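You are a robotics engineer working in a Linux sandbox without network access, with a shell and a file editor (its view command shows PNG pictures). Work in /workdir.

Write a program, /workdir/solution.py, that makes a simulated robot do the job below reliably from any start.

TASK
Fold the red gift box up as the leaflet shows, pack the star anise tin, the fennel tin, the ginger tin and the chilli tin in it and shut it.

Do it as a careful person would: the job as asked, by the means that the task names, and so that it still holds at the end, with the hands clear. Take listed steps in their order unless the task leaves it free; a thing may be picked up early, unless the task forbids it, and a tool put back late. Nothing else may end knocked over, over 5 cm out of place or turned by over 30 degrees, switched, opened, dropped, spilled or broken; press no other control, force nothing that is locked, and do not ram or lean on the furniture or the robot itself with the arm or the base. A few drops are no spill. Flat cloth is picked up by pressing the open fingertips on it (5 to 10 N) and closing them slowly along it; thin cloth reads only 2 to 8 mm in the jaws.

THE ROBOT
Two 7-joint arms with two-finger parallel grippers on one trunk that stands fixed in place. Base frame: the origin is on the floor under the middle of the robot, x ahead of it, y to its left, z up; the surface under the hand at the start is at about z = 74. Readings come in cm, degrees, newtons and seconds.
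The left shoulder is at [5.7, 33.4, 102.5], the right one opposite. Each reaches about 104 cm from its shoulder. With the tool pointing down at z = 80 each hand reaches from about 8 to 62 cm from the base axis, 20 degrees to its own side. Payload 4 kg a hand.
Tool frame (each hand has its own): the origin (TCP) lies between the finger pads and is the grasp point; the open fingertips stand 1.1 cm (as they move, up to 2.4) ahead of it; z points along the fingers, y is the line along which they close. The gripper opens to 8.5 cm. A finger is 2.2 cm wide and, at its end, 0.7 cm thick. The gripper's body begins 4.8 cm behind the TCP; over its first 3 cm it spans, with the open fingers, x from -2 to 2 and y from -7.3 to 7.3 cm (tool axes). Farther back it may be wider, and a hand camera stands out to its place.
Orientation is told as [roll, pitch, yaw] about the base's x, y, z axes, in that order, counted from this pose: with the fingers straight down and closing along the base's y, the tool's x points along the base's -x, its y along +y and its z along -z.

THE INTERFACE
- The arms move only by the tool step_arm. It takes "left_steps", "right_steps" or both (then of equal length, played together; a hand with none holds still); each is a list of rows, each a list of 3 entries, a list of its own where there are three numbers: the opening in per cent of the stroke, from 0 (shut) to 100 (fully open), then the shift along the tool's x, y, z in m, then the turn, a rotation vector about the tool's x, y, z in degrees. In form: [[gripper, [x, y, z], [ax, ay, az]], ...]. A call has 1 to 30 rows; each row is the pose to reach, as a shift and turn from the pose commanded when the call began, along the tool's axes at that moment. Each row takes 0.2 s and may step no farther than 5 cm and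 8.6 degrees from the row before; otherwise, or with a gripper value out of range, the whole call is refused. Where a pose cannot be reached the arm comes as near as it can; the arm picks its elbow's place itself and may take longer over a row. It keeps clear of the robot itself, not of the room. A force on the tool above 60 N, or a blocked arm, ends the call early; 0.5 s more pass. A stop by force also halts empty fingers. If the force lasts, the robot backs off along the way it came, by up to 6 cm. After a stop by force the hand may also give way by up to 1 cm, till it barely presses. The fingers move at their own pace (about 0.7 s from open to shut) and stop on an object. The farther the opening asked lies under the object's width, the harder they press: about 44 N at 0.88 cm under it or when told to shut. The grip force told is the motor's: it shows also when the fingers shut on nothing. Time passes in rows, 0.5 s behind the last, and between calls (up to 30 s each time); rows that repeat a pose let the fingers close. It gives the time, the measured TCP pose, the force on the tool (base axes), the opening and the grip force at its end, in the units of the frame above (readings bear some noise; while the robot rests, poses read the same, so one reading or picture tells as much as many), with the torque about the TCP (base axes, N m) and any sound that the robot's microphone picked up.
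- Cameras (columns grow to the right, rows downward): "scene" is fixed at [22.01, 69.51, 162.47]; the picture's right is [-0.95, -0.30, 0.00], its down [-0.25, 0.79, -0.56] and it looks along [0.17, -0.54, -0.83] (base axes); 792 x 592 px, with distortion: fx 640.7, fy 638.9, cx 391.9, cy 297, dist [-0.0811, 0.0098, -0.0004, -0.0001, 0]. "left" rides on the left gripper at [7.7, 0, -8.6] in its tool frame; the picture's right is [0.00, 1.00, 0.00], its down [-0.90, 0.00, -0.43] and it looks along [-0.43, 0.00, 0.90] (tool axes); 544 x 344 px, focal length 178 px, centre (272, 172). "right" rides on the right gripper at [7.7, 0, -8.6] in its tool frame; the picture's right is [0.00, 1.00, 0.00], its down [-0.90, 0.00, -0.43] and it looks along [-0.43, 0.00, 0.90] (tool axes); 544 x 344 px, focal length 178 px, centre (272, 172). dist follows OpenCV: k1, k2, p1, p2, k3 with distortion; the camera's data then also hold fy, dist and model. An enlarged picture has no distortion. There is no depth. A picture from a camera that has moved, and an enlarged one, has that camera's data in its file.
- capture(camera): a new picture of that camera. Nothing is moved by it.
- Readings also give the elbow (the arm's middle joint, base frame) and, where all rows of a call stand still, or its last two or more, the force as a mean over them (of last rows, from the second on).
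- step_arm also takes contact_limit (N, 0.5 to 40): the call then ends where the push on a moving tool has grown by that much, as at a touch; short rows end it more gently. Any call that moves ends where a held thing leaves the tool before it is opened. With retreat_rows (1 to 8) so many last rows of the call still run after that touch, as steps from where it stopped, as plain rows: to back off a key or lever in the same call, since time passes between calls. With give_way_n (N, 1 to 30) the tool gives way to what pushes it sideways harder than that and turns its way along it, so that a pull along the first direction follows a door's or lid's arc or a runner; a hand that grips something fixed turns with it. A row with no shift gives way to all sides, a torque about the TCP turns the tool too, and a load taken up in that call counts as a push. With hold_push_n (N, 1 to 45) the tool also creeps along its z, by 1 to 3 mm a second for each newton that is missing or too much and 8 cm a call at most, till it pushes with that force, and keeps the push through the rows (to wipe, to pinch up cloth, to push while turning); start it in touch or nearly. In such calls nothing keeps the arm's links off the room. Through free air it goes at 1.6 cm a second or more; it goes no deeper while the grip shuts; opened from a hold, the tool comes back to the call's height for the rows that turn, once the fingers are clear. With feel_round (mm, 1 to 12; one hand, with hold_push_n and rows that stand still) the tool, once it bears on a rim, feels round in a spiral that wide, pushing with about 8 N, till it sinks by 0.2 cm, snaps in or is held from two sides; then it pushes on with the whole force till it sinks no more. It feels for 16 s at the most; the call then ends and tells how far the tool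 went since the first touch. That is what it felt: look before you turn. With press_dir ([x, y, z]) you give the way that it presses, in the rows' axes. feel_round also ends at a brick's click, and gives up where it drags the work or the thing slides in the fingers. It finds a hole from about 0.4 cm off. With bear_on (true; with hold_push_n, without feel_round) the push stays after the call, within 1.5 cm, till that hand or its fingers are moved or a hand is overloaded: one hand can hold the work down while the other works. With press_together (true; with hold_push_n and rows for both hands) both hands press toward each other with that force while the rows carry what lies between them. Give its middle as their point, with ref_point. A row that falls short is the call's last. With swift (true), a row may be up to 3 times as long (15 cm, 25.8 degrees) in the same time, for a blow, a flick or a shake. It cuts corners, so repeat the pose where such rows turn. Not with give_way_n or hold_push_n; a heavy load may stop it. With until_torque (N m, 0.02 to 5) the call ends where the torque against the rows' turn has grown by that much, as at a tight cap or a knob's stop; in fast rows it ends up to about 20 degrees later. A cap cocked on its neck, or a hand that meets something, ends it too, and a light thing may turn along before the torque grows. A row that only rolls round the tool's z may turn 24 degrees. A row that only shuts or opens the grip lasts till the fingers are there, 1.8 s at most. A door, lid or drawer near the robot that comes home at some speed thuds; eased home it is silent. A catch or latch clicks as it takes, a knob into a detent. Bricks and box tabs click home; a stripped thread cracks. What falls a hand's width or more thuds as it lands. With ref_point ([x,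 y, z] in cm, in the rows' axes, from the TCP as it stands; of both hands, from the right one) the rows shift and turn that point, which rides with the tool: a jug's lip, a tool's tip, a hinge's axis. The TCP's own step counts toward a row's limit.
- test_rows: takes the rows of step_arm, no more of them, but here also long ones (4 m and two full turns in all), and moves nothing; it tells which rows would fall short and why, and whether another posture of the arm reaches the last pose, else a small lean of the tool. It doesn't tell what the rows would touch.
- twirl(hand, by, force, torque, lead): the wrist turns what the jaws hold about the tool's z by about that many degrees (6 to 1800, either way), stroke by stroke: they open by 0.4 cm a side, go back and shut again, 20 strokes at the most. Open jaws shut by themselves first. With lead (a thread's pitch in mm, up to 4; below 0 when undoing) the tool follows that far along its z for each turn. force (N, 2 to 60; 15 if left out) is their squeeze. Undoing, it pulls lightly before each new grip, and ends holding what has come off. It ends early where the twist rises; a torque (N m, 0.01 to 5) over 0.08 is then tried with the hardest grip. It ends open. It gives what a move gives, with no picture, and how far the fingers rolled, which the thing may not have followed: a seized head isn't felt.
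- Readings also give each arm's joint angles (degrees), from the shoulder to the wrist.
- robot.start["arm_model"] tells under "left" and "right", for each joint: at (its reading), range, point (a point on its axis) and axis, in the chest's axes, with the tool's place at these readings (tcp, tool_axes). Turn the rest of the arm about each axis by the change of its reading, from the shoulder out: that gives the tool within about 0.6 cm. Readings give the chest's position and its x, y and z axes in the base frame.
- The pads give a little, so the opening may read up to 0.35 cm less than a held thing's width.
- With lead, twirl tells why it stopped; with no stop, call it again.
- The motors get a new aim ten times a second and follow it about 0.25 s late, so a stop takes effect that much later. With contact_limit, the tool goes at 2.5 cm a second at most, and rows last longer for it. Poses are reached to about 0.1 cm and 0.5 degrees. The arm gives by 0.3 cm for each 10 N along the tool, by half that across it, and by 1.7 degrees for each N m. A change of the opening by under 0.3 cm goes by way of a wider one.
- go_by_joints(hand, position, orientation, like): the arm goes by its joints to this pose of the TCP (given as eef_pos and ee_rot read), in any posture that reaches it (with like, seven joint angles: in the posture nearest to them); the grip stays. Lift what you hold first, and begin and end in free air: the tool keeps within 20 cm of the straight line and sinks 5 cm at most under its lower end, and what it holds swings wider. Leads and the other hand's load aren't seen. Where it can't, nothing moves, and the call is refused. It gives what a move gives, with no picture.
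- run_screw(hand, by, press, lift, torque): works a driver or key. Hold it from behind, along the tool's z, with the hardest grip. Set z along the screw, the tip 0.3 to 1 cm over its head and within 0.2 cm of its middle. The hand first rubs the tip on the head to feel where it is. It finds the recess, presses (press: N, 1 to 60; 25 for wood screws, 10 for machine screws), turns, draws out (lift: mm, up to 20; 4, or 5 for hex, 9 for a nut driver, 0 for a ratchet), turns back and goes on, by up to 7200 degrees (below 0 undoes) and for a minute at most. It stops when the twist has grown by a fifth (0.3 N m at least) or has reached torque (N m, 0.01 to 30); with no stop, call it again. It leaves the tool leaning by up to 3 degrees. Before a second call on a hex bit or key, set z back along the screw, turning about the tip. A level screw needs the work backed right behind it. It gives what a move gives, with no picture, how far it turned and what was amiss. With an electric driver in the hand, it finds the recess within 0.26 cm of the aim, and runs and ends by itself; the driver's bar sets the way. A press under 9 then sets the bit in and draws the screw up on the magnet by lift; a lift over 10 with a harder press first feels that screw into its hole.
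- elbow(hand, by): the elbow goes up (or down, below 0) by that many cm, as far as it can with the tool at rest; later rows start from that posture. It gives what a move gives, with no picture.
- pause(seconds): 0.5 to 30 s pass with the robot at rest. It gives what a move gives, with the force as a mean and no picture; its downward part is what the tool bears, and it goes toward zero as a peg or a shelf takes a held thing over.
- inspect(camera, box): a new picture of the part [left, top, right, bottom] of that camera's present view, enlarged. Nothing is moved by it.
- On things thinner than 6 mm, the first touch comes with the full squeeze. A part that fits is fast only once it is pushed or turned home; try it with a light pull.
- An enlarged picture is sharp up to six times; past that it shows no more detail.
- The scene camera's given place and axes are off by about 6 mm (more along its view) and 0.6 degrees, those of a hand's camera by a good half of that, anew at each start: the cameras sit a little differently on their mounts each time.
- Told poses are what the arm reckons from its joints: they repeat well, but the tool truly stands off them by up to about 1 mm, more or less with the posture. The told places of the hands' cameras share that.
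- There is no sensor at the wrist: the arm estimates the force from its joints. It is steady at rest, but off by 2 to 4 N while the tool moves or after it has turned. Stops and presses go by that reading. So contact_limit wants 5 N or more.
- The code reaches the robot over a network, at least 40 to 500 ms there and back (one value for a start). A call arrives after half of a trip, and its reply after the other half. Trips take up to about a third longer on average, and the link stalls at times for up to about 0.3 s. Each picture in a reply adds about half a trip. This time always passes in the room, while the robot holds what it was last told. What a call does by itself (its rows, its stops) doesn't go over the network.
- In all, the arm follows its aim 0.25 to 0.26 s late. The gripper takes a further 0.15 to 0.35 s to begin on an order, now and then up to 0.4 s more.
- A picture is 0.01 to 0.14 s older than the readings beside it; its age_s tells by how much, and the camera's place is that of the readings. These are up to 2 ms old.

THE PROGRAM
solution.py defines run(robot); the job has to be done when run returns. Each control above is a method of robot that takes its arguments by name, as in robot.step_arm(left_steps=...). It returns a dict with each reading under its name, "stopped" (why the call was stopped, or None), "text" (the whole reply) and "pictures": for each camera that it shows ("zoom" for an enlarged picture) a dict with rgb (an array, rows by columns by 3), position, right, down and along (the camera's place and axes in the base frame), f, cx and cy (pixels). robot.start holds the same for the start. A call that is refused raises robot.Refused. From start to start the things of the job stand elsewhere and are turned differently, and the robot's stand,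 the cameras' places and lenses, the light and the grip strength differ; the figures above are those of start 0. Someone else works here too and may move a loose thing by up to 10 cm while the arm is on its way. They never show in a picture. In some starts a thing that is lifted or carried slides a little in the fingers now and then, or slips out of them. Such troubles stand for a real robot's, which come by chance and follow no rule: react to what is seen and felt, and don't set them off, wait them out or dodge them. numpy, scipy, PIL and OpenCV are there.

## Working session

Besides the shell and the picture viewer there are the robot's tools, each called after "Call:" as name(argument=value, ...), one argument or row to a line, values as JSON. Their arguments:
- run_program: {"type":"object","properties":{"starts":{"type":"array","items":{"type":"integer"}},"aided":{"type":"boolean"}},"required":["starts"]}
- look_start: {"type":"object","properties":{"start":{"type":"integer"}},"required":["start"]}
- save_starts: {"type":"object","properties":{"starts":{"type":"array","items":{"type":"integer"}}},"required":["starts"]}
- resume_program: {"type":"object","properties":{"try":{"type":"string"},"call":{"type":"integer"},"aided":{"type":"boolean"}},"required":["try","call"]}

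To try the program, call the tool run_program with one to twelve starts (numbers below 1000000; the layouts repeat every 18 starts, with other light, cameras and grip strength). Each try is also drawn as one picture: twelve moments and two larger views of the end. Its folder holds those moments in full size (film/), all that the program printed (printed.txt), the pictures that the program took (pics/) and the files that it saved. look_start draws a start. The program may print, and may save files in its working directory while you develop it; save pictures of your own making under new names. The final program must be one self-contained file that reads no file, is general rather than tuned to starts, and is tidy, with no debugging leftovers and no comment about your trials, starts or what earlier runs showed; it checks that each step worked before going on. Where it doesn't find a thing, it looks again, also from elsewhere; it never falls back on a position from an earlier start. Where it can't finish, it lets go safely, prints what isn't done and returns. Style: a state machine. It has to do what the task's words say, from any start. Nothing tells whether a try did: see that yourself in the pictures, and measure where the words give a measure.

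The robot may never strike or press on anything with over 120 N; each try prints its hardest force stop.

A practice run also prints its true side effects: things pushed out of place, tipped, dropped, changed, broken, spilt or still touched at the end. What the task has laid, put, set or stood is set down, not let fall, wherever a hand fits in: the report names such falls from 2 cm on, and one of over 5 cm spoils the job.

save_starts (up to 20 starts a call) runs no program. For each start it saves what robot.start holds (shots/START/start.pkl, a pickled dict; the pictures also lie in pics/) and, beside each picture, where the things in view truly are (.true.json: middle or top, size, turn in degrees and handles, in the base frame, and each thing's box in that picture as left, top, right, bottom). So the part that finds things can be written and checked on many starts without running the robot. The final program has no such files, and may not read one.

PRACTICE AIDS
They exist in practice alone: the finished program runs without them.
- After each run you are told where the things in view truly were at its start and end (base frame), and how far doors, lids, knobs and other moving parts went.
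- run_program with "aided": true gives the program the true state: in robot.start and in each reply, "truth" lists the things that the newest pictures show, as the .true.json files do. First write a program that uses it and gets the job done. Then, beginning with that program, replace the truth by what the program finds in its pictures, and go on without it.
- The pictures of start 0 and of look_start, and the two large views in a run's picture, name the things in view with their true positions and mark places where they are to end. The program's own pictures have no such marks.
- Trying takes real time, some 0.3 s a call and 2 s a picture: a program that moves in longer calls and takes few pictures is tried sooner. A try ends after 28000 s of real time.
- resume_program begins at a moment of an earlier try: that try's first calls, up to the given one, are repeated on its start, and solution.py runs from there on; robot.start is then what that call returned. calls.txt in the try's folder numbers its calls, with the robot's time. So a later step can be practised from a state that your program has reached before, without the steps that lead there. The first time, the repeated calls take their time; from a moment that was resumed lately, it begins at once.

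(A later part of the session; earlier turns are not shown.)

```bash
cd /workdir; cat src/3_eyes.py src/4_work.py
```

```text
# ------------------------------------------------------------------ seeing

PLACE = ("x", "y", "yaw")
FOLD_LIMITS = {"front": 97, "back": 97, "lid": 95}
BACKGROUND, CUT_EDGE, FIRST_FACE = 0, 1, 2


def sample(image, pixels):
    """The image's values at a 2-D array of pixel positions."""
    return cv2.remap(image, pixels.astype(np.float32), None, cv2.INTER_LINEAR)


class View:
    """A picture from a hand camera; the mount holds that camera's error in place and turn."""

    def __init__(self, picture, mount, blockers):
        self.mount = mount
        self.told_place = np.array(picture["position"], float)
        self.told_axes = np.array([picture[key] for key in ("right", "down", "along")], float).T
        self.focal = picture["f"]
        self.centre = np.array([picture["cx"], picture["cy"]]) - 0.5
        self.rgb = cv2.GaussianBlur(np.asarray(picture["rgb"], np.float32), (0, 0), 0.6) + 4
        self.paleness = np.minimum(self.rgb[..., 1] / self.rgb[..., 0], 0.95)
        self.red = np.clip((0.8 - self.paleness) / 0.18, 0, 1)
        self.clear = self.unblocked(*blockers)

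    def camera(self):
        return (self.told_place + self.told_axes @ self.mount[:3],
                self.told_axes @ from_rotvec(self.mount[3:]))

    def project(self, points):
        """The pixel positions and depths of points in the room."""
        place, axes = self.camera()
        local = (points - place) @ axes
        return self.centre + self.focal * local[..., :2] / np.maximum(local[..., 2:], 0.1), local[..., 2]

    def unblocked(self, centres, radii):
        """1 where no part of a hand stands in the picture, else 0."""
        height, width = self.red.shape
        pixels = np.stack(np.meshgrid(np.arange(2, width, 4), np.arange(2, height, 4)), -1)
        rays = np.dstack([pixels - self.centre, np.full(pixels.shape[:2], self.focal)])
        rays /= np.linalg.norm(rays, axis=2, keepdims=True)
        local = (centres - self.told_place) @ self.told_axes
        tangent = (local ** 2).sum(1) - (radii + 0.55) ** 2
        hit = (rays @ local[tangent > 0].T > np.sqrt(tangent[tangent > 0])).any(2)
        return cv2.resize((~hit).astype(np.float32), (width, height), interpolation=cv2.INTER_NEAREST)

    def faces(self, frames):
        """For each panel, +1 if the camera sees its inner face, else -1."""
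        place = self.camera()[0]
        return {name: 1 if (place - shift) @ axes[:, 2] > CARD / 2 else -1
                for name, (axes, shift) in frames.items()}

    def draw(self, box, stride=1):
        """What each pixel would show: the background, a cut edge or the face of a panel."""
        labels = np.zeros(self.red[::stride, ::stride].shape, np.uint8)
        nearness = np.zeros(labels.shape, np.float32)
        frames = box.frames()
        for label, (name, face) in enumerate(self.faces(frames).items(), FIRST_FACE):
            axes, shift = frames[name]
            outline = PANELS[name].outline + np.array([[face * UP], [-face * UP]]) * CARD / 2
            corners, depths = self.project(outline @ axes.T + shift)
            corners /= stride
            low = np.maximum(corners.min((0, 1)), 0).astype(int)
            high = np.minimum(corners.max((0, 1)) + 2, labels.shape[::-1]).astype(int)
            if depths.min() < 1 or (high <= low).any():
                continue
            patch = np.zeros((high - low)[::-1], np.uint8)
            fine = np.round((corners - low) * 16).astype(np.int32)
            cv2.fillConvexPoly(patch, cv2.convexHull(fine.reshape(-1, 2)), CUT_EDGE, shift=4)
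            cv2.fillPoly(patch, fine[:1], label, shift=4)
            plane = np.linalg.lstsq(np.c_[corners[0] - low, np.ones(len(depths[0]))],
                                    1 / depths[0], rcond=None)[0]
            near = np.add.outer(np.arange(len(patch)) * plane[1] + plane[2],
                                np.arange(len(patch.T)) * plane[0])
            near = near.clip(1 / depths[0].max(), 1 / depths[0].min())
            window = np.s_[low[1]:high[1], low[0]:high[0]]
            front = (patch > 0) & (near > nearness[window])
            np.copyto(labels[window], patch, where=front)
            np.copyto(nearness[window], near, where=front)
        return labels

    def misfit(self, box, stride=2):
        """Grows where red and model disagree, and where a face is unevenly shaded."""
        clear = self.clear[::stride, ::stride] > 0
        labels = self.draw(box, stride)[clear]
        red = self.red[::stride, ::stride][clear]
        face = labels >= FIRST_FACE
        shade = np.log(self.rgb[::stride, ::stride, 1][clear][face])
        labels, weight = labels[face], red[face]
        mean = np.bincount(labels, shade * weight) / (np.bincount(labels, weight) + 1e-6)
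        return np.abs(red - face).sum() + weight @ np.minimum(np.abs(shade - mean[labels]), 0.4)

    def missing(self, box):
        """The number of pixels that should be red and are not, and of all that should be."""
        face = (self.draw(box) >= FIRST_FACE) * self.clear
        face = cv2.erode(face, np.ones((5, 5)))
        return np.array([(face * (self.red < 0.2)).sum(), face.sum()])

    def edges(self, box, reach):
        """Pairs points on the model's outlines with the nearby end of the red in the picture.

        Gives a function for the pixel distances of the pairs, and the number of points tried.
        """
        frames = box.frames()
        faces = np.array(list(self.faces(frames).values()))[RIM.panel, None]
        points = RIM.point + faces * UP * CARD / 2

        def pixels_of(frames, points, panel):
            axes, shifts = (np.array(part)[panel] for part in zip(*frames.values()))
            return self.project(np.einsum("nij,nj->ni", axes, points) + shifts)[0]

        pixels = pixels_of(frames, points, RIM.panel)
        along = pixels_of(frames, points + 0.05 * RIM.along, RIM.panel) - pixels
        outward = faces * along[:, ::-1] * [-1, 1] / (np.linalg.norm(along, axis=1)[:, None] + 1e-9)
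        steps = np.arange(-reach - 3, reach + 4.0)
        lines = pixels[:, None] + steps[:, None] * outward[:, None]
        labels = cv2.remap(self.draw(box), lines.astype(np.float32), None, cv2.INTER_NEAREST)
        tried = ((labels[:, reach + 1] == RIM.panel + FIRST_FACE) & (labels[:, reach + 5] < FIRST_FACE)
                 & (sample(self.clear, lines).min(1) > 0.99))

        rise = np.maximum(np.gradient(sample(self.paleness, lines), axis=1), 0)
        merit = rise * np.roll(sample(self.red, lines), 3, 1) * np.exp(-(steps / reach) ** 2)
        peak = merit[:, 3:-3].argmax(1)[:, None] + np.arange(1, 6)
        rise = np.take_along_axis(rise, peak, 1)
        found = tried & (merit[:, 3:-3].max(1) > 0.02) & (rise.sum(1) > 0.15)
        weights = rise[found] ** 2
        offsets = (weights * steps[peak[found]]).sum(1) / weights.sum(1)

        def distances(frames):
            moved = pixels_of(frames, points[found], RIM.panel[found]) - pixels[found]
            return (moved * outward[found]).sum(1) - offsets

        return distances, tried.sum()

    def from_above(self, image, grid):
        """The image laid onto a level grid of points, and where that grid is in view."""
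        pixels = self.project(grid)[0]
        return sample(image, pixels), sample(self.clear, pixels) > 0.99


def trace_rim():
    """Points along all panels' outlines, with their panel's number and the outline's direction."""
    entries = []
    for number, panel in enumerate(PANELS.values()):
        for a, b in zip(panel.outline, np.roll(panel.outline, -1, 0)):
            entries += [(number, point, unit(b - a))
                        for point in np.linspace(a, b, 1 + int(np.linalg.norm(b - a) / 0.35))[1:-1]]
    return namedtuple("Rim", "panel point along")(*map(np.array, zip(*entries)))


RIM = trace_rim()


def level_grid(low, high, z, pitch):
    x, y = np.meshgrid(*(np.arange(a, b, pitch) for a, b in zip(low, high)), indexing="ij")
    return np.dstack([x, y, np.full(x.shape, z)])


def find_blank(views):
    """The flat blank's rough pose, from its shape among the red patches on the table."""
    grid = level_grid((-20, -80), (110, 100), TABLE + CARD, 1)
    votes = sum((2 * red - 1) * seen for red, seen in (view.from_above(view.red, grid) for view in views))
    votes = np.clip(votes, -1, 1).astype(np.float32)
    rated = []
    for yaw in range(-180, 180, 4):
        shape = np.zeros((73, 73), np.float32)
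        for panel in PANELS.values():
            outline = (panel.outline @ turn(UP, yaw).T)[:, 1::-1] + 36
            cv2.fillPoly(shape, [np.round(outline).astype(np.int32)], 1)
        pattern = 2 * shape - cv2.dilate(shape, np.ones((7, 7)))
        score = cv2.filter2D(votes, -1, pattern / np.abs(pattern).sum())
        x, y, _ = grid.reshape(-1, 3)[score.argmax()]
        rated.append((score.max(), x, y, yaw))
    score, *place = max(rated)
    return Box.flat(*place) if score > 0.5 else None


def scan(views, box, ranges):
    """Try out values for one quantity after the other and keep what fits the pictures best."""
    def misfit(guess):
        return sum(view.misfit(guess) for view in views)

    least = misfit(box)
    for name, changes in ranges:
        start = box
        for change in changes:
            guess = start.but({name: start[name] + change})
            if name in PLACE or -60 < guess[name] < FOLD_LIMITS.get(name, 135):
                value = misfit(guess)
                if value < least - 8:
                    least, box = value, guess
    return least, box


def refine(views, box, spreads, mounts=(), reaches=(9, 6, 4, 3, 3)):
    """Fit the outlines to the pictures; also gives the share of them that was found in place.

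    Spreads tell how far each quantity may be off. The mounts listed are corrected as well.
    """
    names = list(spreads)
    spread = np.r_[[spreads[name] for name in names], [0.3, 0.3, 0.4, 0.4, 0.4, 0.4] * len(mounts)]
    prior = np.r_[[box[name] for name in names], np.zeros(6 * len(mounts))]
    values = np.concatenate([prior[:len(names)], *mounts])

    def adopt(values):
        for mount, part in zip(mounts, values[len(names):].reshape(-1, 6)):
            mount[:] = part
        return box.but(dict(zip(names, values)))

    def distances(values, matches):
        frames = adopt(values).frames()
        return np.concatenate([match(frames) for match in matches])

    for reach in reaches:
        matches, tried = zip(*(view.edges(adopt(values), reach) for view in views))
        error = distances(values, matches)
        slope = np.stack([distances(values + step, matches) - error
                          for step in np.eye(len(values)) * 0.01], 1) / 0.01
        change = np.zeros(len(values))
        for scale in (reach, reach / 2, reach / 4, reach / 4):
            weighted = slope.T * 0.1 / (1 + ((error + slope @ change) / scale) ** 2)
            change = np.linalg.solve(weighted @ slope + np.diag(spread ** -2),
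                                     (prior - values) / spread ** 2 - weighted @ error)
        values = values + change
    share = (np.abs(distances(values, matches)) < 1.5).sum() / max(sum(tried), 50)
    return adopt(values), share


def match_print(views, box):
    """The angle of a nearly shut lid at which both cameras see its print in the same place."""
    grid = level_grid((-8.5, 14), (8.5, 23.5), 0, 0.1)
    rated = []
    for angle in np.arange(55, 97, 0.5):
        axes, shift = box.but({"back": 90, "lid": angle}).frames()["lid"]
        prints, seen = zip(*(view.from_above(view.paleness, grid @ axes.T + shift) for view in views))
        seen = np.all(seen, 0)
        rated.append((np.corrcoef(np.array(prints)[:, seen])[0, 1] if seen.mean() > 0.3 else 0, angle))
    likeness, angle = max(rated)
    return angle if likeness > 0.5 else None


class Chart:
    """A view laid onto a level grid, in which outlines can be looked for."""

    PITCH = 0.15

    def __init__(self, view, grid):
        rgb, seen = view.from_above(view.rgb, grid)
        self.seen = cv2.erode(seen.astype(np.float32), np.ones((5, 5)), borderValue=0)
        self.colour = cv2.blur(rgb, (17, 17))
        dx, dy = (cv2.Sobel(np.log(rgb + 15), -1, *order) / 8 for order in ((0, 1), (1, 0)))
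        xx, xy, yy = (cv2.GaussianBlur((a * b).sum(2), (0, 0), 0.8)
                      for a, b in ((dx, dx), (dx, dy), (dy, dy)))
        self.edges = np.array([yy - xx, -2 * xy]) * self.seen / (xx + yy + 0.04 ** 2)

    def match(self, strokes):
        """For each place, how well the edges round it follow the strokes (pairs of offsets)."""
        score, weight = np.zeros((2, *self.seen.shape), np.float32)
        for start, end in strokes:
            c, s = unit(end - start)[:2].astype(np.float32)
            shift = np.round(-(start + end)[:2] / 2 / self.PITCH).astype(int)
            score += np.roll(self.edges[0] * (c * c - s * s) + self.edges[1] * (2 * c * s), shift, (0, 1))
            weight += np.roll(self.seen, shift, (0, 1))
        return cv2.GaussianBlur(score / np.maximum(weight, 0.8 * len(strokes)), (0, 0), 0.7)


def arc(middle, start, toward, angles):
    """Strokes along the rim of a tin."""
    points = [middle + swing(start, toward, angle) * (TIN_RADIUS - 0.05) for angle in angles]
    return list(zip(points, points[1:]))


def peaks(score, grid, least):
    """The spots where a score tops a limit, the highest first and well apart."""
    while score.max() > least:
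        spot = np.unravel_index(score.argmax(), score.shape)
        yield spot
        score = score * (np.linalg.norm(grid - grid[spot], axis=2) > 4)


def find_tins(views, middle, reach):
    """The tins that stand within a square round a place."""
    grid = level_grid(middle[:2] - reach - 3, middle[:2] + reach + 3, TABLE + CARD + TIN_HEIGHT, Chart.PITCH)
    charts = [Chart(view, grid) for view in views]
    scores = np.array([chart.match(arc(0, U, V, range(0, 361, 9))) for chart in charts])
    return [Tin(grid[spot] - UP * TIN_HEIGHT / 2, UP, charts[scores.argmax(0)[spot]].colour[spot])
            for spot in peaks(scores.max(0), grid, 0.7)]


def find_fallen_tin(views, middle, reach, colour, known):
    """A tin of some colour that lies on its side within a square round a place, or None."""
    grid = level_grid(middle[:2] - reach, middle[:2] + reach, TABLE + 3, 0.4)
    likeness = 0
    for view in views:
        rgb, seen = view.from_above(view.rgb, grid)
        unlike = (np.diff(np.log((rgb + 1) / colour)) ** 2).sum(2)
        likeness += cv2.blur(seen * np.exp(-unlike / 0.25 ** 2), (7, 7)) / len(views)
    for tin in known:
        likeness *= np.linalg.norm((grid - tin.middle)[..., :2], axis=2) > 3.3
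    rated = [(0.45, None)]
    for spot in islice(peaks(likeness, grid, 0.1), 6):
        patch = level_grid(grid[spot][:2] - 7, grid[spot][:2] + 7, TABLE + TIN_RADIUS + CARD / 2, Chart.PITCH)
        charts = [Chart(view, patch) for view in views]
        for heading in range(0, 360, 8):
            axis, score = swing(U, V, heading), 0
            rims = [stroke for along in (-1.55, 0.6, 1.6)
                    for stroke in arc(axis * along, UP, np.cross(UP, axis), range(-60, 61, 12))]
            for view, chart in zip(views, charts):
                sight = view.camera()[0] - grid[spot]
                flank = unit(np.cross(sight, axis)) * (TIN_RADIUS - 0.05)
                strokes = np.array(rims + [(s * flank + axis * along, s * flank + axis * (along + 0.3))
                                           for s in (-1, 1) for along in np.arange(-1.35, 1.2, 0.3)])
                score += chart.match(strokes - strokes[..., 2:] * sight / sight[2]) / len(views)
            score *= np.linalg.norm(patch - grid[spot], axis=2) < 2.5
            rated.append((score.max(), Tin(patch.reshape(-1, 3)[score.argmax()], axis, colour)))
    return max(rated, key=first_item)[1]


# ------------------------------------------- keeping track of the workplace

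FACING = -90.0       # the yaw at which the front wall faces the robot
WORK_AREA = np.array([58, -12, TABLE])


def side_hinges(side):
    return [f"{side} {name}" for name in ("outer", "top", "inner", "front ear", "back ear")]


class Bench:
    """What is known of the box and the tins, and the looks and moves that all steps share."""

    def __init__(self, robot):
        self.robot = robot
        self.hands = Hands(robot)
        self.mounts = {hand: np.zeros(6) for hand in HANDS}
        self.box = None
        self.expected = {}      # what the present step is meant to change in the box
        self.locked = set()     # the side walls whose tabs are home
        self.loose_tins = []    # the tins seen outside the box
        self.boxed_tins = []    # the tins seen in it
        self.packed = {}        # the slot of each tin that was set down in the box
        self.tray_spots = []    # where the tins stood at first
        self.far_limit = None   # the table is known to be free up to this x

    def things(self, but=None):
        """Balls round the box and the tins."""
        things = [self.box, *self.loose_tins, *self.boxed_tins]
        dots = np.vstack([np.zeros((0, 3))] + [thing.dots() for thing in things if thing and thing is not but])
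        return dots, np.full(len(dots), 0.2)

    def travel(self, hand, pose, later=None, carrying=False):
        self.hands.travel(hand, pose, self.things(), later, carrying)

    def view(self, hand, points=None):
        """A new picture from a hand, enlarged round the points if some are given."""
        pose = self.hands.measured(hand)
        if points is None:
            picture = self.robot.capture(camera=hand)["pictures"][hand]
        else:
            x, y, z = ((points - pose.place) @ pose.axes - CAMERA_PLACE).T
            depth = np.maximum(0.9 * z - 0.43 * x, 1)
            pixels = (178 * np.array([y, -0.9 * x - 0.43 * z]) / depth).T + (272, 172)
            low = np.clip(pixels.min(0) - 14, 0, (480, 300))
            high = np.clip(pixels.max(0) + 14, low + 40, (544, 344))
            picture = self.robot.inspect(
                camera=hand, box=[int(value) for value in (*low, *high)])["pictures"]["zoom"]
        return View(picture, self.mounts[hand], join(*(self.hands.measured(each).balls() for each in HANDS)))

    def station(self, hand, box, roll=0):
        """The pose beside the box from which a hand looks at it."""
        out = -SIGN[hand] * V
        axes = leaning(out - 0.3 * U, 31, turn(UP, SIGN[hand] * (roll - 7) - 15) @ -U)
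        return Pose(np.array([np.clip(box["x"] - 3, 36, 44), box["y"], TABLE + 25]) + 19 * out, axes, 0.0)

    def settle_at(self, hand, pose):
        """Go to a pose in free air and bring the elbow back up if it has wandered."""
        self.travel(hand, pose)
        if np.abs(self.hands.joints(hand) - self.hands.arms[hand].posture(pose)).max() > 15:
            self.hands.by_joints(hand, pose)

    def stand_back(self, roll=0):
        """Take the hands to their stations; the one that reaches farther out goes first."""
        for hand in sorted(HANDS, key=lambda each: -self.hands.aim[each].place @ (U + UP)):
            self.settle_at(hand, self.station(hand, self.box, roll))

    def overview(self, hand, x, y):
        """A picture from high over a place on the table."""
        self.settle_at(hand, Pose(np.array([x, y, TABLE + 32]), leaning(-U, 4, -U - SIGN[hand] * V / 2), 0.0))
        return self.view(hand)

    def survey(self):
        """Find the blank, and measure on it how the cameras sit on their mounts."""
        self.box = None
        for x, y in ((42, 36), (50, 44), (36, 26)):
            views = [self.overview("left", x, y), self.overview("right", x, -0.8 * y)]
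            box = find_blank(views)
            if box:
                break
        require(box, "the blank is not to be seen")
        self.box = box
        for roll in (170, 85, 0):
            self.stand_back(roll)
            views += [self.view(hand, box.dots()) for hand in HANDS]
        self.box, share = refine(views, box, {"x": 3, "y": 3, "yaw": 6, "z": 0.03},
                                 list(self.mounts.values()), (12, 9, 6, 4, 3, 3))
        require(share > 0.75 and all(self.agrees([view], self.box) for view in views),
                "the pictures of the blank do not agree")
        for _ in self.tin_searches():
            if len(self.loose_tins) >= len(TIN_COLOURS):
                break
        require(self.loose_tins, "no tin is to be seen")
        self.tray_spots = [tin.middle for tin in self.loose_tins]
        self.far_limit = self.box.dots()[:, 0].max() - 2

    def tin_searches(self):
        """Look for the loose tins from one place after the other, yielding each picture."""
        for place in (("right", 42, -28), ("right", 42, -8), ("right", 36, -42), ("left", 42, 30)):
            view = self.overview(*place)
            self.note_tins([view], WORK_AREA, 45)
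            yield view

    def note_tins(self, views, middle, reach):
        """Bring the list of loose tins up to date for a square round a place."""
        def in_sight(tin):
            return (np.abs(tin.middle - middle)[:2].max() < reach
                    and any(view.from_above(view.red, tin.dots()[None])[1].all() for view in views))

        found = [tin for tin in find_tins(views, middle, reach) if not self.in_box(tin)]
        self.loose_tins = found + [tin for tin in self.loose_tins if not in_sight(tin)
                                   and all(tin.distance(other.middle) > 4 for other in found)]

    def in_box(self, tin):
        return (np.abs(self.box.local(tin.middle)[:2]) < (EAR_HINGE, HALF_DEPTH)).all()

    def on_slot(self, tin, slot, within=1.2):
        return tin.distance(self.box.point((*slot, 0))) < within

    def agrees(self, views, box):
        """Whether red is seen where the model has it; tins and print cover some of the card."""
        missing, total = sum(view.missing(box) for view in views)
        return missing <= total * (0.25 if len(self.locked) == 2 else 0.025) + 60

    def fit(self, views, widely):
        """The box that fits the pictures best, and whether it fits them well."""
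        fixed = [name for side in self.locked for name in side_hinges(side)]
        changed = [name for name in HINGES if name not in fixed and (widely or name in self.expected)]
        near = [(name, (-2, -1.2, -0.6, 0.6, 1.2, 2)) for name in PLACE]
        far = [(name, range(-12, 13)) for name in "xyxy"] + [("yaw", range(-36, 37, 3))]
        coarse = [(name, range(-133, 134, 7)) for name in changed]
        fine = [(name, range(-12, 13, 3)) for name in changed]

        def finish(guess):
            box = scan(views, guess, coarse + fine)[1]
            folded = [name for name in HINGES if name not in fixed and abs(box[name]) > 2]
            box, share = refine(views, box, {"x": 2, "y": 2, "yaw": 5, **dict.fromkeys(folded + changed, 6)})
            return sum(view.misfit(box, 1) for view in views), box, share

        guesses = [self.box.but(self.expected), self.box][:1 + bool(self.expected)]
        shifted = min((scan(views, guess, far * 2 + coarse + near + fine if widely else near)
                       for guess in guesses), key=first_item)[1]
        _, box, share = min(map(finish, [shifted, guesses[0]][:1 + (shifted != guesses[0])]), key=first_item)
        if box["lid"] > 60:
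            box = box.but({"back": 90, "lid": match_print(views, box) or box["back"] + box["lid"] - 90})
        return box, share > 0.5 and self.agrees(views, box)

    def look(self):
        """Step back and measure the box; if that fails, search wider and from other angles."""
        for roll, widely in ((0, False), (0, True), (60, True), (170, True)):
            self.stand_back(roll)
            dots = None if widely else np.vstack([self.box.dots(), self.box.but(self.expected).dots()])
            views = [self.view(hand, dots) for hand in HANDS]
            box, good = self.fit(views, widely)
            if good:
                break
        require(good, "the box cannot be made out")
        self.box, self.expected = box, {}
        if len(self.locked) == 2 and box["lid"] < 15:
            self.boxed_tins = [tin for tin in find_tins(views, box.origin, 10) if self.in_box(tin)]
            self.packed = {name: slot for name, slot in self.packed.items()
                           if any(self.on_slot(tin, slot) for tin in self.boxed_tins)}

    def approach(self, *moves):
        """Bring the hands to poses near the box and make sure that it is still in its place."""
        for move in moves:
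            self.travel(*move)
        views = [self.view(hand) for hand in HANDS]
        box = refine(views, self.box, {"x": 0.5, "y": 0.5, "yaw": 2}, reaches=(8, 5, 3))[0]
        require(self.agrees(views, self.box) and np.linalg.norm(box.origin - self.box.origin) < 0.4,
                "the box is no longer where it was")

    def hold(self, hand, pose, force):
        """Hold the box down with the shut fingers."""
        self.hands.move(hand, pose.shifted(UP * 1.0), step=2)
        self.hands.press(hand, force, keep=True)
        height = self.hands.measured(hand).place[2] - pose.place[2]
        require(abs(height) < 1 and self.hands.force(hand)[2] > force / 2, "the box is not held")

    def pinch(self, hand, what):
        require(0.12 < self.hands.grip(hand, 0.0) < 0.6, f"the fingers missed {what}")

    def let_go(self):
        """Release what the fingers hold and draw the hands back from the box."""
        for hand in HANDS:
            try:
                pose = self.hands.measured(hand)
                if 0.1 < pose.opening < 7:
                    self.hands.grip(hand, pose.opening + 1.2)
                self.hands.resync(hand)
                if pose.tip()[2] < TABLE + 20:
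                    lifted = self.hands.aim[hand].shifted(UP * 2.5)
                    self.hands.move(hand, lifted, lifted.backed(7).opened(max(lifted.opening, 1)), step=1.5)
            except (Trouble, self.robot.Refused) as trouble:
                print(f"The {hand} hand could not draw back: {trouble}")
```

```bash
cd /workdir; cat src/5_steps.py
```

```text
# ---------------------------------------------------------------- the steps

def edge_lift(box, flap, length, squeeze, camera, angles):
    """Upright fingers that press on a flap's free edge, carry it up and push it over."""
    axes = tool_axes(-UP, camera)
    return [box.pose(flap.point(angle, length - squeeze, -0.25) + flap.flat * HALF_FINGER, axes)
            for angle in angles]


def over_edge(box, flap, length, camera):
    return edge_lift(box, flap, length, -0.8, camera, [0])[0].shifted(UP * 5)


def ear_pinch(box, side, wall_angle, ear_angle, grasp, opening=0.0):
    """Fingers round a back ear; the grasp is (radius, height, slope, camera sign)."""
    radius, height, slope, camera = grasp
    ear = ear_flap(side, "back", wall_angle, height)
    wall = wall_flap("back").along(wall_angle)
    axes = tool_axes(-swing(ear.along(ear_angle), wall, slope), camera * wall)
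    return box.pose(ear.point(ear_angle, radius, 0), axes, opening)


class Folder(Bench):
    """The steps of the job. Card springs back, so each crease is bent well past its angle."""

    def ease(self, paths):
        """How well the arms can follow their paths and keep clear of each other."""
        arms = self.hands.arms
        poses = {hand: paths.get(hand) or [self.station(hand, self.box)] for hand in HANDS}
        balls = [[join(pose.balls(), arms[hand].balls(arms[hand].posture(pose))) for pose in poses[hand]]
                 for hand in HANDS]
        room = min(gap(left, right) for left, right in product(*balls))
        return min(27 + room, 7 * room + 3,
                   *(arms[hand].ease(pose) for hand in paths for pose in paths[hand]))

    def share_out(self, path_at, v):
        """Choose a hand and a line for a path, and how the other hand holds the card on that line."""
        rated = []
        for hand, u, camera in product(HANDS, (-6, -3.5, 3.5, 6), (V - U, V + U)):
            arm = self.hands.arms[OTHER[hand]]
            home = unit(self.box.local(arm.points[0]) * (1, 1, 0))
            for toward in (home, V, camera, camera - V):
                holder = self.box.pose(np.array([u, v, 0.5]), leaning(toward, 12, camera))
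                rating = min(self.ease({hand: path_at(u), OTHER[hand]: [holder]}), arm.posture(holder)[5] + 10)
                crossing = SIGN[hand] * (path_at(u)[0].place[1] - holder.place[1])
                rated.append((rating - abs(u) / 3 - 3 * max(crossing - 6, 0), hand, u, holder))
        return max(rated, key=first_item)[1:]

    def meet_edge(self, hand, flap, length, camera, squeeze, force=0):
        """Come down beside a flat flap and press on its edge; gives the squeeze it took."""
        def at(squeeze):
            return edge_lift(self.box, flap, length, squeeze, camera, [0])[0]

        self.hands.move(hand, at(-0.8).shifted(UP * 0.7), step=2)
        self.hands.move(hand, at(-0.7), at(squeeze), step=0.3, rest=2)
        while force and squeeze < 1.5:
            missing = force - self.hands.force(hand) @ self.box.axes @ flap.flat
            if missing < 2:
                break
            squeeze += min(0.5, 0.045 * missing)
            self.hands.move(hand, at(squeeze), step=0.2, rest=2)
        return squeeze

    def front_push(self, u, angles):
        """Fingers that reach below the front wall's lifted edge and push the wall up and over."""
        poses = []
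        for angle in angles:
            lean = np.interp(angle, (50, 100), (0, 20))
            contact = wall_flap("front", u).point(angle, np.interp(angle, (35, 60), (5.5, 5)))
            contact[2] = max(contact[2] - np.interp(angle, (45, 70), (1.0, 0)), 0.3)
            poses.append(self.box.pose(contact + swing(-V, -UP, lean) * HALF_FINGER, leaning(-V, lean, -V)))
        return poses

    def lift_front_wall(self):
        """One hand holds the base; the other lifts the wall off the table by its edge and raises it."""
        box, hands = self.box, self.hands
        hand, u, holder = self.share_out(lambda u: self.front_push(u, (0, 60, 100)), 2)
        wall = wall_flap("front", u)
        hover = over_edge(box, wall, WALL, -V)
        self.approach((OTHER[hand], holder.shifted(UP * 5)), (hand, hover))
        self.expected = {"front": 50}
        self.hold(OTHER[hand], holder, 38)
        if box["front"] < 9:
            squeeze = self.meet_edge(hand, wall, WALL, -V, 0.4, force=16)
            hands.move(hand, *edge_lift(box, wall, WALL, squeeze, -V, span(3, 50, 4)), rest=2)
            hands.move(hand, *edge_lift(box, wall, WALL, -0.8, -V, [42]), hover, step=0.6)
        hands.move(hand, hover.shifted(-UP * 4.6), step=1.5)
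        hands.move(hand, *self.front_push(u, span(max(box["front"] - 8, 12), 100, 4)), step=0.7, rest=2)
        hands.move(hand, *self.front_push(u, span(100, 45, 7)), hover, hover.shifted(UP * 5), step=1.5)
        hands.move(OTHER[hand], holder.shifted(UP * 10))

    def crease_front_wall(self):
        """Bend the lifted wall far over and keep it there a while, so that it stays upright."""
        box, hands = self.box, self.hands
        hand, u, holder = self.share_out(lambda u: self.front_push(u, (20, 178)), 10.5)
        hover = over_edge(box, wall_flap("front", u), WALL, -V)
        self.approach((OTHER[hand], holder.shifted(UP * 5)), (hand, hover))
        self.expected = {"front": 90, "left front ear": -42, "right front ear": -42}
        self.hold(OTHER[hand], holder, 33)
        hands.move(hand, hover.shifted(-UP * 3), *self.front_push(u, span(30, 178, 7)), step=0.7, rest=2)
        self.robot.pause(seconds=15)
        hands.move(hand, *self.front_push(u, span(178, 56, 7)), hover.shifted(UP * 5), step=1.5)
        hands.move(OTHER[hand], holder.shifted(UP * 10))

    def slide(self, x, y):
        """Pinch the front wall and slide the box to a place where it faces the robot."""
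        box, hands = self.box, self.hands
        goal = {"x": x, "y": y, "yaw": box["yaw"] + wrap(FACING - box["yaw"])}

        def footprint(stage):
            dots = stage.dots()
            return dots[dots[:, 2] < TABLE + 1]

        # On the way the card keeps off the far and the right side, where other things stand.
        ends = np.vstack([footprint(box), footprint(box.but(goal))])
        far = max(self.far_limit, footprint(box.but(goal))[:, 0].max())
        stages = [box]
        for share in np.linspace(0, 1, 13):
            stage = box.but({name: box[name] + share * (goal[name] - box[name]) for name in goal})
            stage["x"] -= max(0, footprint(stage)[:, 0].max() - far)
            stage["y"] += max(0, ends[:, 1].min() - footprint(stage)[:, 1].min())
            stages.append(stage)

        def plan(hand, u, camera):
            wall = wall_flap("front", u)
            axes = tool_axes(-wall.along(box["front"]), camera * U)
            path = [stage.pose(wall.point(box["front"], 3.75, 0), axes) for stage in stages]
            return self.ease({hand: path[::4] + path[-1:]}), hand, path

        _, hand, path = max((plan(*choice) for choice in product(HANDS, (-4, 4), (-1, 1))),
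                            key=first_item)
        aside = max(stages, key=lambda stage: SIGN[hand] * stage["y"])
        self.approach((OTHER[hand], self.station(OTHER[hand], aside).shifted(SIGN[hand] * V * 4)),
                      (hand, path[0].opened(4.2).backed(6), path[len(path) // 2]))
        hands.move(hand, path[0].opened(4.2).backed(-0.15), step=1.5)
        self.pinch(hand, "the front wall")
        self.expected = goal
        hands.move(hand, *path, step=0.8, turning=3)
        hands.grip(hand, 4.2)
        hands.move(hand, hands.aim[hand].backed(8))
        self.box = stages[-1]

    def lift_back_ear(self):
        """Stand the left back ear up, so that it makes a handle for the back wall."""
        box, ear = self.box, ear_flap("left", "back", 0, 2.5)
        holder = box.pose(np.array([6, 8.65, 0.6]), leaning(U, 35, -U))
        lift = edge_lift(box, ear, EAR, 0.4, U, span(3, 50, 4))
        bend = edge_lift(box, ear, EAR, 1.5, U, span(56, 94, 7))
        self.approach(("right", holder.shifted(UP * 5)), ("left", over_edge(box, ear, EAR, U)))
        self.expected = {"left back ear": 45}
        self.hold("right", holder, 35)
        self.meet_edge("left", ear, EAR, U, 0.4)
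        self.hands.move("left", *lift, *bend, step=0.7, rest=2)
        away = bend[0].shifted(box.axes @ (-2, 0, 1))
        self.hands.move("left", away, away.shifted(UP * 7), step=1.5)
        self.hands.move("right", holder.shifted(UP * 10))

    def raise_back_wall(self):
        """Pinch the raised ear and roll the back wall, with the lid, up and over by it."""
        box, hands = self.box, self.hands
        first_wall, first_ear = box["back"], max(box["left back ear"], 40)

        def pinch(angle, opening=0.0, radius=2.3):
            ear = np.interp(angle, (first_wall, 90, 160), (first_ear, 0, -35))
            pose = ear_pinch(box, "left", angle, ear, (radius, 2.3, 23, 1), opening)
            return pose.shifted(UP * np.interp(angle, (30, 90), (0, 0.15)))

        holder = box.pose(np.array([20, 0, CARD]), leaning(U, 10, -V))
        self.approach(("right", holder.shifted(UP * 5)), ("left", pinch(first_wall, 3.5, 9), pinch(70)))
        self.expected = {"back": 61, "left back ear": 0, "right back ear": -15, "right wing": 0}
        self.hold("right", holder, 30)
        hands.move("left", pinch(first_wall, 2.6), step=1)
        self.pinch("left", "the back ear")
        hands.move("left", *map(pinch, span(first_wall, 140, 6)), rest=2)
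        hands.move("left", *map(pinch, span(140, 62, 7)))
        hands.grip("left", 2.6)
        hands.move("left", pinch(62, 2.6, 11))
        hands.move("right", holder.shifted(UP * 10))

    def fold_ear(self, side, end):
        """Push an ear in from the side while the other hand holds the far side panel."""
        box, out = self.box, SIGN[side] * U

        def push(angle):
            toward = swing(out, -SIGN[end] * V, np.interp(angle, (90, 150), (0, 70)))
            axes = leaning(toward, np.interp(angle, (40, 110), (62, 18)), -out)
            corners = TIP_CORNERS @ axes.T
            ear = ear_flap(side, end, box[end], np.interp(angle, (40, 110), (2.4, 0.7)))
            along, normal = ear.along(max(angle, 0)), ear.normal(max(angle, 0))
            tip = (ear.point(angle, EAR, 0) - along * np.interp(angle, (0, 90), (1.9, 1.3))
                   - normal * (CARD / 2 + (corners @ normal).max()))
            tip[2] = max(tip[2], 0.6 - corners[:, 2].min())
            return box.pose(tip, axes)

        name = f"{side} {end} ear"
        first = min(box[name] - 28, 40)
        holder = box.pose(-19 * out + UP * CARD, tool_axes(-UP, -V - U))
        self.approach((OTHER[side], holder.shifted(UP * 5)), (side, push(first).backed(6), push(90)))
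        self.expected = {name: 84}
        self.hold(OTHER[side], holder, 25)
        self.hands.move(side, *map(push, span(first, 157, 7.5)), step=2, rest=4)
        self.hands.move(side, *map(push, span(157, 60, 7.5)), push(60).backed(9), step=2)
        self.hands.move(OTHER[side], holder.shifted(UP * 10))

    def side_finger(self, side, contact, lean, roll=0, opening=0.0, thickness=0.75):
        """Fingers that lean outward and touch a point with their innermost corner."""
        out = SIGN[side] * U
        corner = swing(HALF_FINGER, opening / 2 + thickness, roll)
        return self.box.pose(contact + swing(out, -UP, lean) * corner,
                             leaning(out, lean, swing(-U, -V, roll)), opening)

    def fold_side_wall(self, side):
        """Raise the outer wall, roll the inner wall over the ears and click its tabs home."""
        box, hands, helper = self.box, self.hands, OTHER[side]
        out, line = SIGN[side] * U, -0.8 * V
        inner = Flap(line + out * 16.76 + UP * CARD / 2, out, UP)
        holder = box.pose(-3 * out + (0, -0.6, 0.6), leaning(-out, 33, out))
        self.approach((helper, holder.backed(6)), (side, over_edge(box, inner, 6.24, -U)))
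        self.expected = {**dict.fromkeys(side_hinges(side), 90), "front": 88, "back": 88}
        self.hold(helper, holder, 35)
        if box[side + " outer"] < 5 and box[side + " top"] + box[side + " inner"] < 10:
            self.meet_edge(side, inner, 6.24, -U, 0.7)
            hands.move(side, *edge_lift(box, inner, 6.24, 0.75, -U, [1, 2, *span(4, 50, 4)]), rest=1)
            hands.move(side, *edge_lift(box, inner, 6.24, -2.3, -U, [48]), step=0.6)
        self.raise_outer_wall(side, line)

        # The first wall only passes over the ears if the back wall is held upright meanwhile.
        if not self.locked:
            def pinch(angle, opening=0.0):
                ear = min(box[helper + " back ear"], 80)
                return ear_pinch(box, helper, angle, ear, (3.6, 2.8, 76, -1), opening)

            hands.move(helper, holder.backed(9))
            self.travel(helper, pinch(box["back"], 3.0).backed(7))
            hands.move(helper, pinch(box["back"], 3.0), step=1.5)
            self.pinch(helper, "the far back ear")
            hands.move(helper, *map(pinch, span(box["back"], 91, 4)), rest=1)
        self.roll_inner_wall(side, line)
        self.seat_tabs(side, line)
        if not self.locked:
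            hands.grip(helper, 3.0)
        self.locked.add(side)
        self.box = box.but(self.expected)
        hands.move(helper, hands.aim[helper].backed(10))

    def raise_outer_wall(self, side, line):
        """Slip under the lifted edge, raise the whole side and bend its upper half inward."""
        out = SIGN[side] * U
        outer = Flap(line + out * SIDE_HINGE + UP * CARD / 2, out, UP)
        top = Flap(outer.point(90, WALL, 0), out, UP)
        path = [self.side_finger(side, line + out * (SIDE_END + beyond) + UP * height, 10)
                for beyond, height in ((1.5, 4), (0.6, 0.45), (-0.25, 0.45))]
        for angle in (*range(3, 13), *span(13, 90, 5)):
            radius = np.interp(angle, (3, 7, 13), (12.4, 11.6, 8.8))
            lean = np.interp(angle, (3, 7, 13, 45, 90), (10, 32, 50, 50, 35))
            path.append(self.side_finger(side, outer.point(angle, radius), lean))
        for angle in span(90, 150, 4):
            contact = top.point(angle, np.interp(angle, (125, 150), (2, 2.8)),
                                np.interp(angle, (90, 120, 150), (-0.15, 0.6, 0)))
            path.append(self.side_finger(side, contact, np.interp(angle, (90, 150), (35, 5))))
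        self.hands.move(side, *path, step=1, rest=1)

    def roll_inner_wall(self, side, line):
        """Push the inner wall over the ears, straddle the ridge and squeeze the wall together."""
        box, hands, out = self.box, self.hands, SIGN[side] * U
        ridge = Flap(line + out * EAR_HINGE + UP * 6.3, out, UP)

        def over(angle, radius, lean, opening=0.0, roll=90):
            contact = ridge.point(angle, radius, -np.interp(angle, (90, 180, 270), (0.47, 0.62, 0.5)))
            return self.side_finger(side, contact, lean, roll, opening,
                                    np.interp(angle, (160, 200), (0.75, 0)))

        def squeeze(angle):
            radius = np.interp(angle, (205, 250), (4.3, 5.2))
            opening = np.interp(angle, (185, 215), (1.25, 0.65)) + swing(radius, 0.55, angle - 180)
            return over(angle, radius, np.interp(angle, (200, 250), (12, -3)), opening)

        hands.move(side, *(over(150, 2.8, 5, roll=roll) for roll in span(0, 90, 7.5)), rest=1)
        hands.move(side, *(over(*key) for key in np.linspace((150, 2.8, 5), (180, 2, -4), 7)),
                   *(over(angle, 2, -4) for angle in span(184, 200, 4)), rest=1)
        hands.move(side, *(over(*key) for key in np.linspace((200, 2, -4, 0), (180, 3.15, -8, 2.8), 8)),
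                   *(over(*key) for key in np.linspace((180, 3.3, -8, 3.15), (180, 4.3, -8, 5.6), 8)),
                   rest=2)
        hands.move(side, over(185, 4.3, 12, 5.6), turning=3)
        hands.move(side, *map(squeeze, span(185, 225, 3.7)), rest=2)
        hands.move(side, *map(squeeze, span(225, 252, 2.5)), rest=2)

    def seat_tabs(self, side, line):
        """Rock the squeezed wall till its tabs click into their slots, and press it down."""
        box, hands, out = self.box, self.hands, SIGN[side] * U
        above = box.pose(line + out * 9.95 + UP * 6.8, tool_axes(-UP, -V))
        for again in range(3):
            if again:
                hands.grip(side, 4.2)
                hands.move(side, above.shifted(-UP * 5.4).opened(4.2), step=1.5)
            opening = 0.0
            hands.grip(side, opening)
            for lean, height in ((5, 1.25), (-3, 1.1)) * 5:
                require(hands.width(side) > 0.7, "the inner wall got away from the fingers")
                if hands.clicks >= 2:
                    break
                if hands.squeeze(side) > 26:
                    opening = 0.58      # under a hard squeeze the layers cannot slide
                u = SIDE_HINGE + CARD / 2 - hands.width(side) / 2 + max(0, -lean) * 0.065
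                hands.move(side, box.pose(line + out * u + UP * height, leaning(out, lean, -V), opening),
                           turning=2, rest=2)
            hands.grip(side, 4.2)
            hands.move(side, hands.aim[side].shifted(UP * 7))
            hands.grip(side, 0.0)
            hands.move(side, above)
            hands.press(side, 25, shifts=np.outer(np.sin(np.arange(1, 17) * np.pi / 4), box.axes @ out * 0.35))
            hands.move(side, above.shifted(UP * 5))
            if hands.clicks >= 2:
                break
        require(hands.clicks, "the tabs did not click")
        hands.clicks = 0

    def base_holder(self, hand):
        out = SIGN[hand] * U
        return self.box.pose(np.array([0, -2.3, CARD]), leaning(out - 0.2 * V, 15, out / 2 - V if hand == "left" else -V))

    def fold_wing(self, side):
        """Push a wing round with one finger, then squeeze it against the lid."""
        box, out = self.box, SIGN[side] * U
        lid = lid_flap(box["back"], SIGN[side] * WING_HINGE)
        along, inward = lid.along(box["lid"]), lid.normal(box["lid"])
        axes = tool_axes(-swing(along, out, 60), along)
        corners = np.array([(x, np.sign(axes[:, 1] @ inward) * y, z) for x in (-HALF_FINGER, HALF_FINGER)
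                            for y, z in ((0, 0), (0.75, 0), (1.3, -0.6))]) @ axes.T

        def push(angle):
            wing = Flap(lid.hinge + along * np.interp(angle, (50, 110), (5, 7.4)), out, inward)
            pad = (wing.point(angle, 3.6, -CARD / 2 - (corners @ wing.normal(angle)).max())
                   + inward * np.interp(angle, (0, 20, 50, 95), (0, 1.5, 1.2, 0)))
            opening = (pad - lid.hinge) @ inward + np.interp(angle, (90, 125), (2, 0.2))
            opening = min(5.2, opening) if angle > 90 else 5.2
            return box.pose(pad - inward * opening / 2, axes, opening)

        first = min(box[side + " wing"] - 18, 50)
        holder = self.base_holder(OTHER[side])
        self.approach((OTHER[side], holder.backed(8)), (side, push(first).backed(7)))
        self.expected = {side + " wing": 89, "lid": box["lid"]}
        self.hold(OTHER[side], holder, 35)
        self.hands.move(side, *map(push, span(first, 165, 6)), step=2, rest=5)
        self.hands.move(side, *map(push, span(165, 70, 8)), push(70).backed(7))
        self.hands.move(OTHER[side], holder.backed(9))

    def crease_tuck(self):
        """Pinch the tuck flap and bend it forward while bending the lid back."""
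        box, hands = self.box, self.hands

        def pinch(lid_angle, angle, opening=0.0):
            tuck = tuck_flap(lid_flap(box["back"], 1), lid_angle)
            wrist = swing(U, tuck.along(angle), 65)
            axes = tool_axes(-wrist, np.cross(wrist, tuck.normal(angle)))
            return box.pose(tuck.point(angle, 1.5, 0), axes, opening)

        now, bent, relaxed = (box["lid"], box["tuck"]), (-55, 115), (-27, 57)
        holder = self.base_holder("left")
        self.approach(("left", holder.backed(8)), ("right", pinch(*now, 5.0).backed(7)))
        self.expected = {"back": 85, "lid": -16, "tuck": 53}
        self.hold("left", holder, 35)
        hands.move("right", pinch(*now, 5.0), step=2)
        self.pinch("right", "the tuck flap")
        hands.move("right", *(pinch(*key) for key in np.linspace(now, bent, 20)), rest=4)
        hands.move("right", *(pinch(*key) for key in np.linspace(bent, relaxed, 10)))
        hands.grip("right", 4.2)
        hands.move("right", hands.aim["right"].backed(8))
        hands.move("left", holder.backed(8))

    def seek_tin(self, name):
        """Find a tin, by its colour, among those that are not packed yet."""
        names = [each for each in TIN_COLOURS if each not in self.packed]
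        strays = [tin for tin in self.boxed_tins
                  if not any(self.on_slot(tin, slot) for slot in self.packed.values())]
        views = []
        for view in self.tin_searches():
            views.append(view)
            tins = self.loose_tins + strays
            unlike = cdist(np.diff([TIN_COLOURS[each] for each in names]),
                           np.diff(np.reshape([tin.colour for tin in tins], (-1, 3))), "sqeuclidean")
            named = {names[i]: tins[k] for i, k in zip(*linear_sum_assignment(unlike))}
            for each in names:
                fallen = each not in named and views[1:] and find_fallen_tin(
                    views[-2:], WORK_AREA, 45, TIN_COLOURS[each], self.loose_tins + self.boxed_tins)
                if fallen:
                    named[each] = fallen
                    self.loose_tins.append(fallen)
            if len(named) == len(names) or (name in named and views[1:]):
                return named[name]
        raise Trouble(f"the {name} tin is not to be seen")

    def tin_grasp(self, middle, spin=0):
        return Pose(middle + UP * 1.55, self.box.axes @ turn(UP, spin) @ leaning(-V, 10, -V), 6.0)

    def pick_tin(self, tin):
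        """Grip a tin where there is room for the fingers, following it if it is moved meanwhile."""
        hands, arm = self.hands, self.hands.arms["right"]
        roll = arm.posture(self.tin_grasp(self.box.origin))[6]

        def room(grasp):
            things = self.things(but=tin)
            return min(gap(grasp.shifted(UP * height).balls(), things) for height in range(4))

        def handiness(grasp):
            return 60 * min(room(grasp), 1) + min(arm.ease(grasp), 15) - abs(arm.posture(grasp)[6] - roll) / 20

        height = 7
        for _ in range(6):
            aimed, standing = tin, tin.axis is UP
            if height == 7 and standing:
                grasp = max((self.tin_grasp(tin.middle, spin) for spin in range(0, 360, 10)), key=handiness)
            elif height == 7:
                grasp = Pose(tin.middle + UP * 0.9, tool_axes(-UP, tin.axis), 6.0)
            self.travel("right", grasp.shifted(UP * height))
            views = [self.view("right", tin.middle + 9 * np.array([U, V, -U, -V]))]
            if standing:
                self.note_tins(views, tin.middle, 12)
            else:
                self.loose_tins = [other for other in self.loose_tins if other is not tin]
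                self.loose_tins += filter(None, [find_fallen_tin(views, tin.middle, 5, tin.colour, self.loose_tins)])
            tin = min(self.loose_tins + self.boxed_tins, key=lambda each: each.distance(aimed.middle), default=None)
            require(tin and tin.distance(aimed.middle) < 3.5, "the tin is no longer where it was")
            grasp = grasp.shifted(tin.middle - aimed.middle)
            if tin.distance(aimed.middle) > 0.7:
                height = 7
            elif height == 7:
                height = 3.5
            else:
                break
        require(room(grasp) > -0.1, "there is no room for the fingers beside the tin")
        require(not hands.touch("right", grasp, 9), "the fingers met something beside the tin")
        require(4.1 < hands.grip("right", 3.0) < 4.9, "the fingers missed the tin")
        self.loose_tins, self.boxed_tins = ([other for other in tins if other is not tin]
                                            for tins in (self.loose_tins, self.boxed_tins))
        hands.move("right", hands.aim["right"].shifted(UP * 7.5), step=2.5, carrying=True)

    def set_tin_down(self, over, put):
        """Carry the held tin to a pose over its place, lower it till it stands and let it go."""
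        hands = self.hands
        self.travel("right", over.opened(3.0), carrying=True)
        require(hands.width("right") > 4.1, "the tin slipped out of the fingers")
        hands.move("right", *(put.shifted(UP * height).opened(3.0) for height in (4.5, 1.8)),
                   step=2, carrying=True)
        hands.touch("right", put.opened(3.0).shifted(-UP * 0.25), 6)
        require(hands.width("right") > 4.1, "the tin slipped out of the fingers")
        hands.grip("right", 5.3)
        hands.move("right", put.shifted(UP * 4.5).opened(5.3), over.opened(5.3), step=2)

    def stand_tin_up(self):
        """Tilt a tin that was picked up lying, and let it settle on its bottom on the tray."""
        things, arm = self.things(), self.hands.arms["right"]
        puts = [Pose(spot + UP * 0.95, leaning(toward, 60, -toward), 5.3).backed(0.9) for spot in self.tray_spots
                for toward in (swing(V, -U, angle) for angle in range(0, 181, 30))]
        put = max(puts, key=lambda pose: min(10 * gap(pose.balls(), things), arm.ease(pose)))
        self.set_tin_down(put.shifted(UP * 7), put)

    def pack_tin(self, name):
        """Pick a tin up and set it down on a free slot in the box; a fallen one is stood up first."""
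        tin = self.seek_tin(name)
        slots = [slot for slot in TIN_SLOTS
                 if not any(self.on_slot(other, slot, 4.7) for other in self.boxed_tins if other is not tin)]
        require(slots, "there is no free place in the box")
        self.pick_tin(tin)
        if tin.axis is not UP:
            self.stand_tin_up()
            return
        (u, v), height = slots[0], CARD + TIN_HEIGHT / 2
        self.set_tin_down(self.tin_grasp(self.box.point((u, -2.3, height + 7.5))),
                          self.tin_grasp(self.box.point((u, v, height))))
        self.packed[name] = slots[0]

    def shut_lid(self):
        """Push the lid over, squeeze the tuck flap behind the front wall and press the lid home."""
        box, hands = self.box, self.hands
        lid = lid_flap(90, -1)

        def push(angle):
            axes = leaning(V, 10, -U)
            corners = TIP_CORNERS @ axes.T
            corner = corners[np.argmax(corners @ lid.normal(angle))] * (0, 1, 1)
            return box.pose(lid.point(angle, LID - 1.5) - corner, axes)

        def between(rear, way, opening):
            return box.pose(rear + way * opening / 2, tool_axes(np.cross(U, way), -U), opening)

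        def straddle(lid_angle, tuck_angle, behind, ahead):
            rear = lid.point(lid_angle, LID - behind)
            way = tuck_flap(lid, lid_angle).point(tuck_angle, ahead) - rear
            return between(rear, unit(way), np.linalg.norm(way))

        first = min(box["back"] + box["lid"] - 105, 45)
        holder = box.pose(np.array([10.6, -1, 6.3]), leaning(U, 25, U))
        self.approach(("right", holder.backed(5)), ("left", push(first).shifted(UP * 7)))
        self.expected = {"lid": 90, "tuck": 90}
        self.hold("right", holder, 25)
        hands.move("left", *map(push, span(first, 55, 5)), step=2)
        hands.move("left", between(lid.point(55, LID), swing(-V, UP, 5), 0.0),
                   *(straddle(55, 58, 1.5 * f, 2.5 * f) for f in span(0.1, 1, 0.1)), step=0.4, rest=2)
        keys = np.array([(55, 58, 1.5, 2.5), (52, 82, 3, 3.4), (52, 112, 4.5, 3.6),
                         (62, 112, 4.5, 3.4), (71, 108, 4.5, 3.1)])
        hands.move("left", *(straddle(*key) for a, b in zip(keys, keys[1:])
                             for key in np.linspace(a, b, 8)), rest=1)
        down = [between(lid.point(angle, LID - 4.5), -V, 7.0) for angle in span(72, 92, 3)]
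        hands.move("left", *down, turning=3, rest=2)
        hands.move("left", down[-1].shifted(UP * 12))
        hands.move("right", holder.backed(8))

    def press_lid(self):
        """Press down a lid that stands ajar with its flap already tucked in."""
        down = self.box.pose(np.array([0, -3, WALL]), leaning(-U, 10, -V))
        self.approach(("left", down.shifted(UP * 7)))
        self.expected = {"lid": 90}
        self.hands.touch("left", down, 12)
        self.hands.move("left", down.shifted(UP * 9))
```

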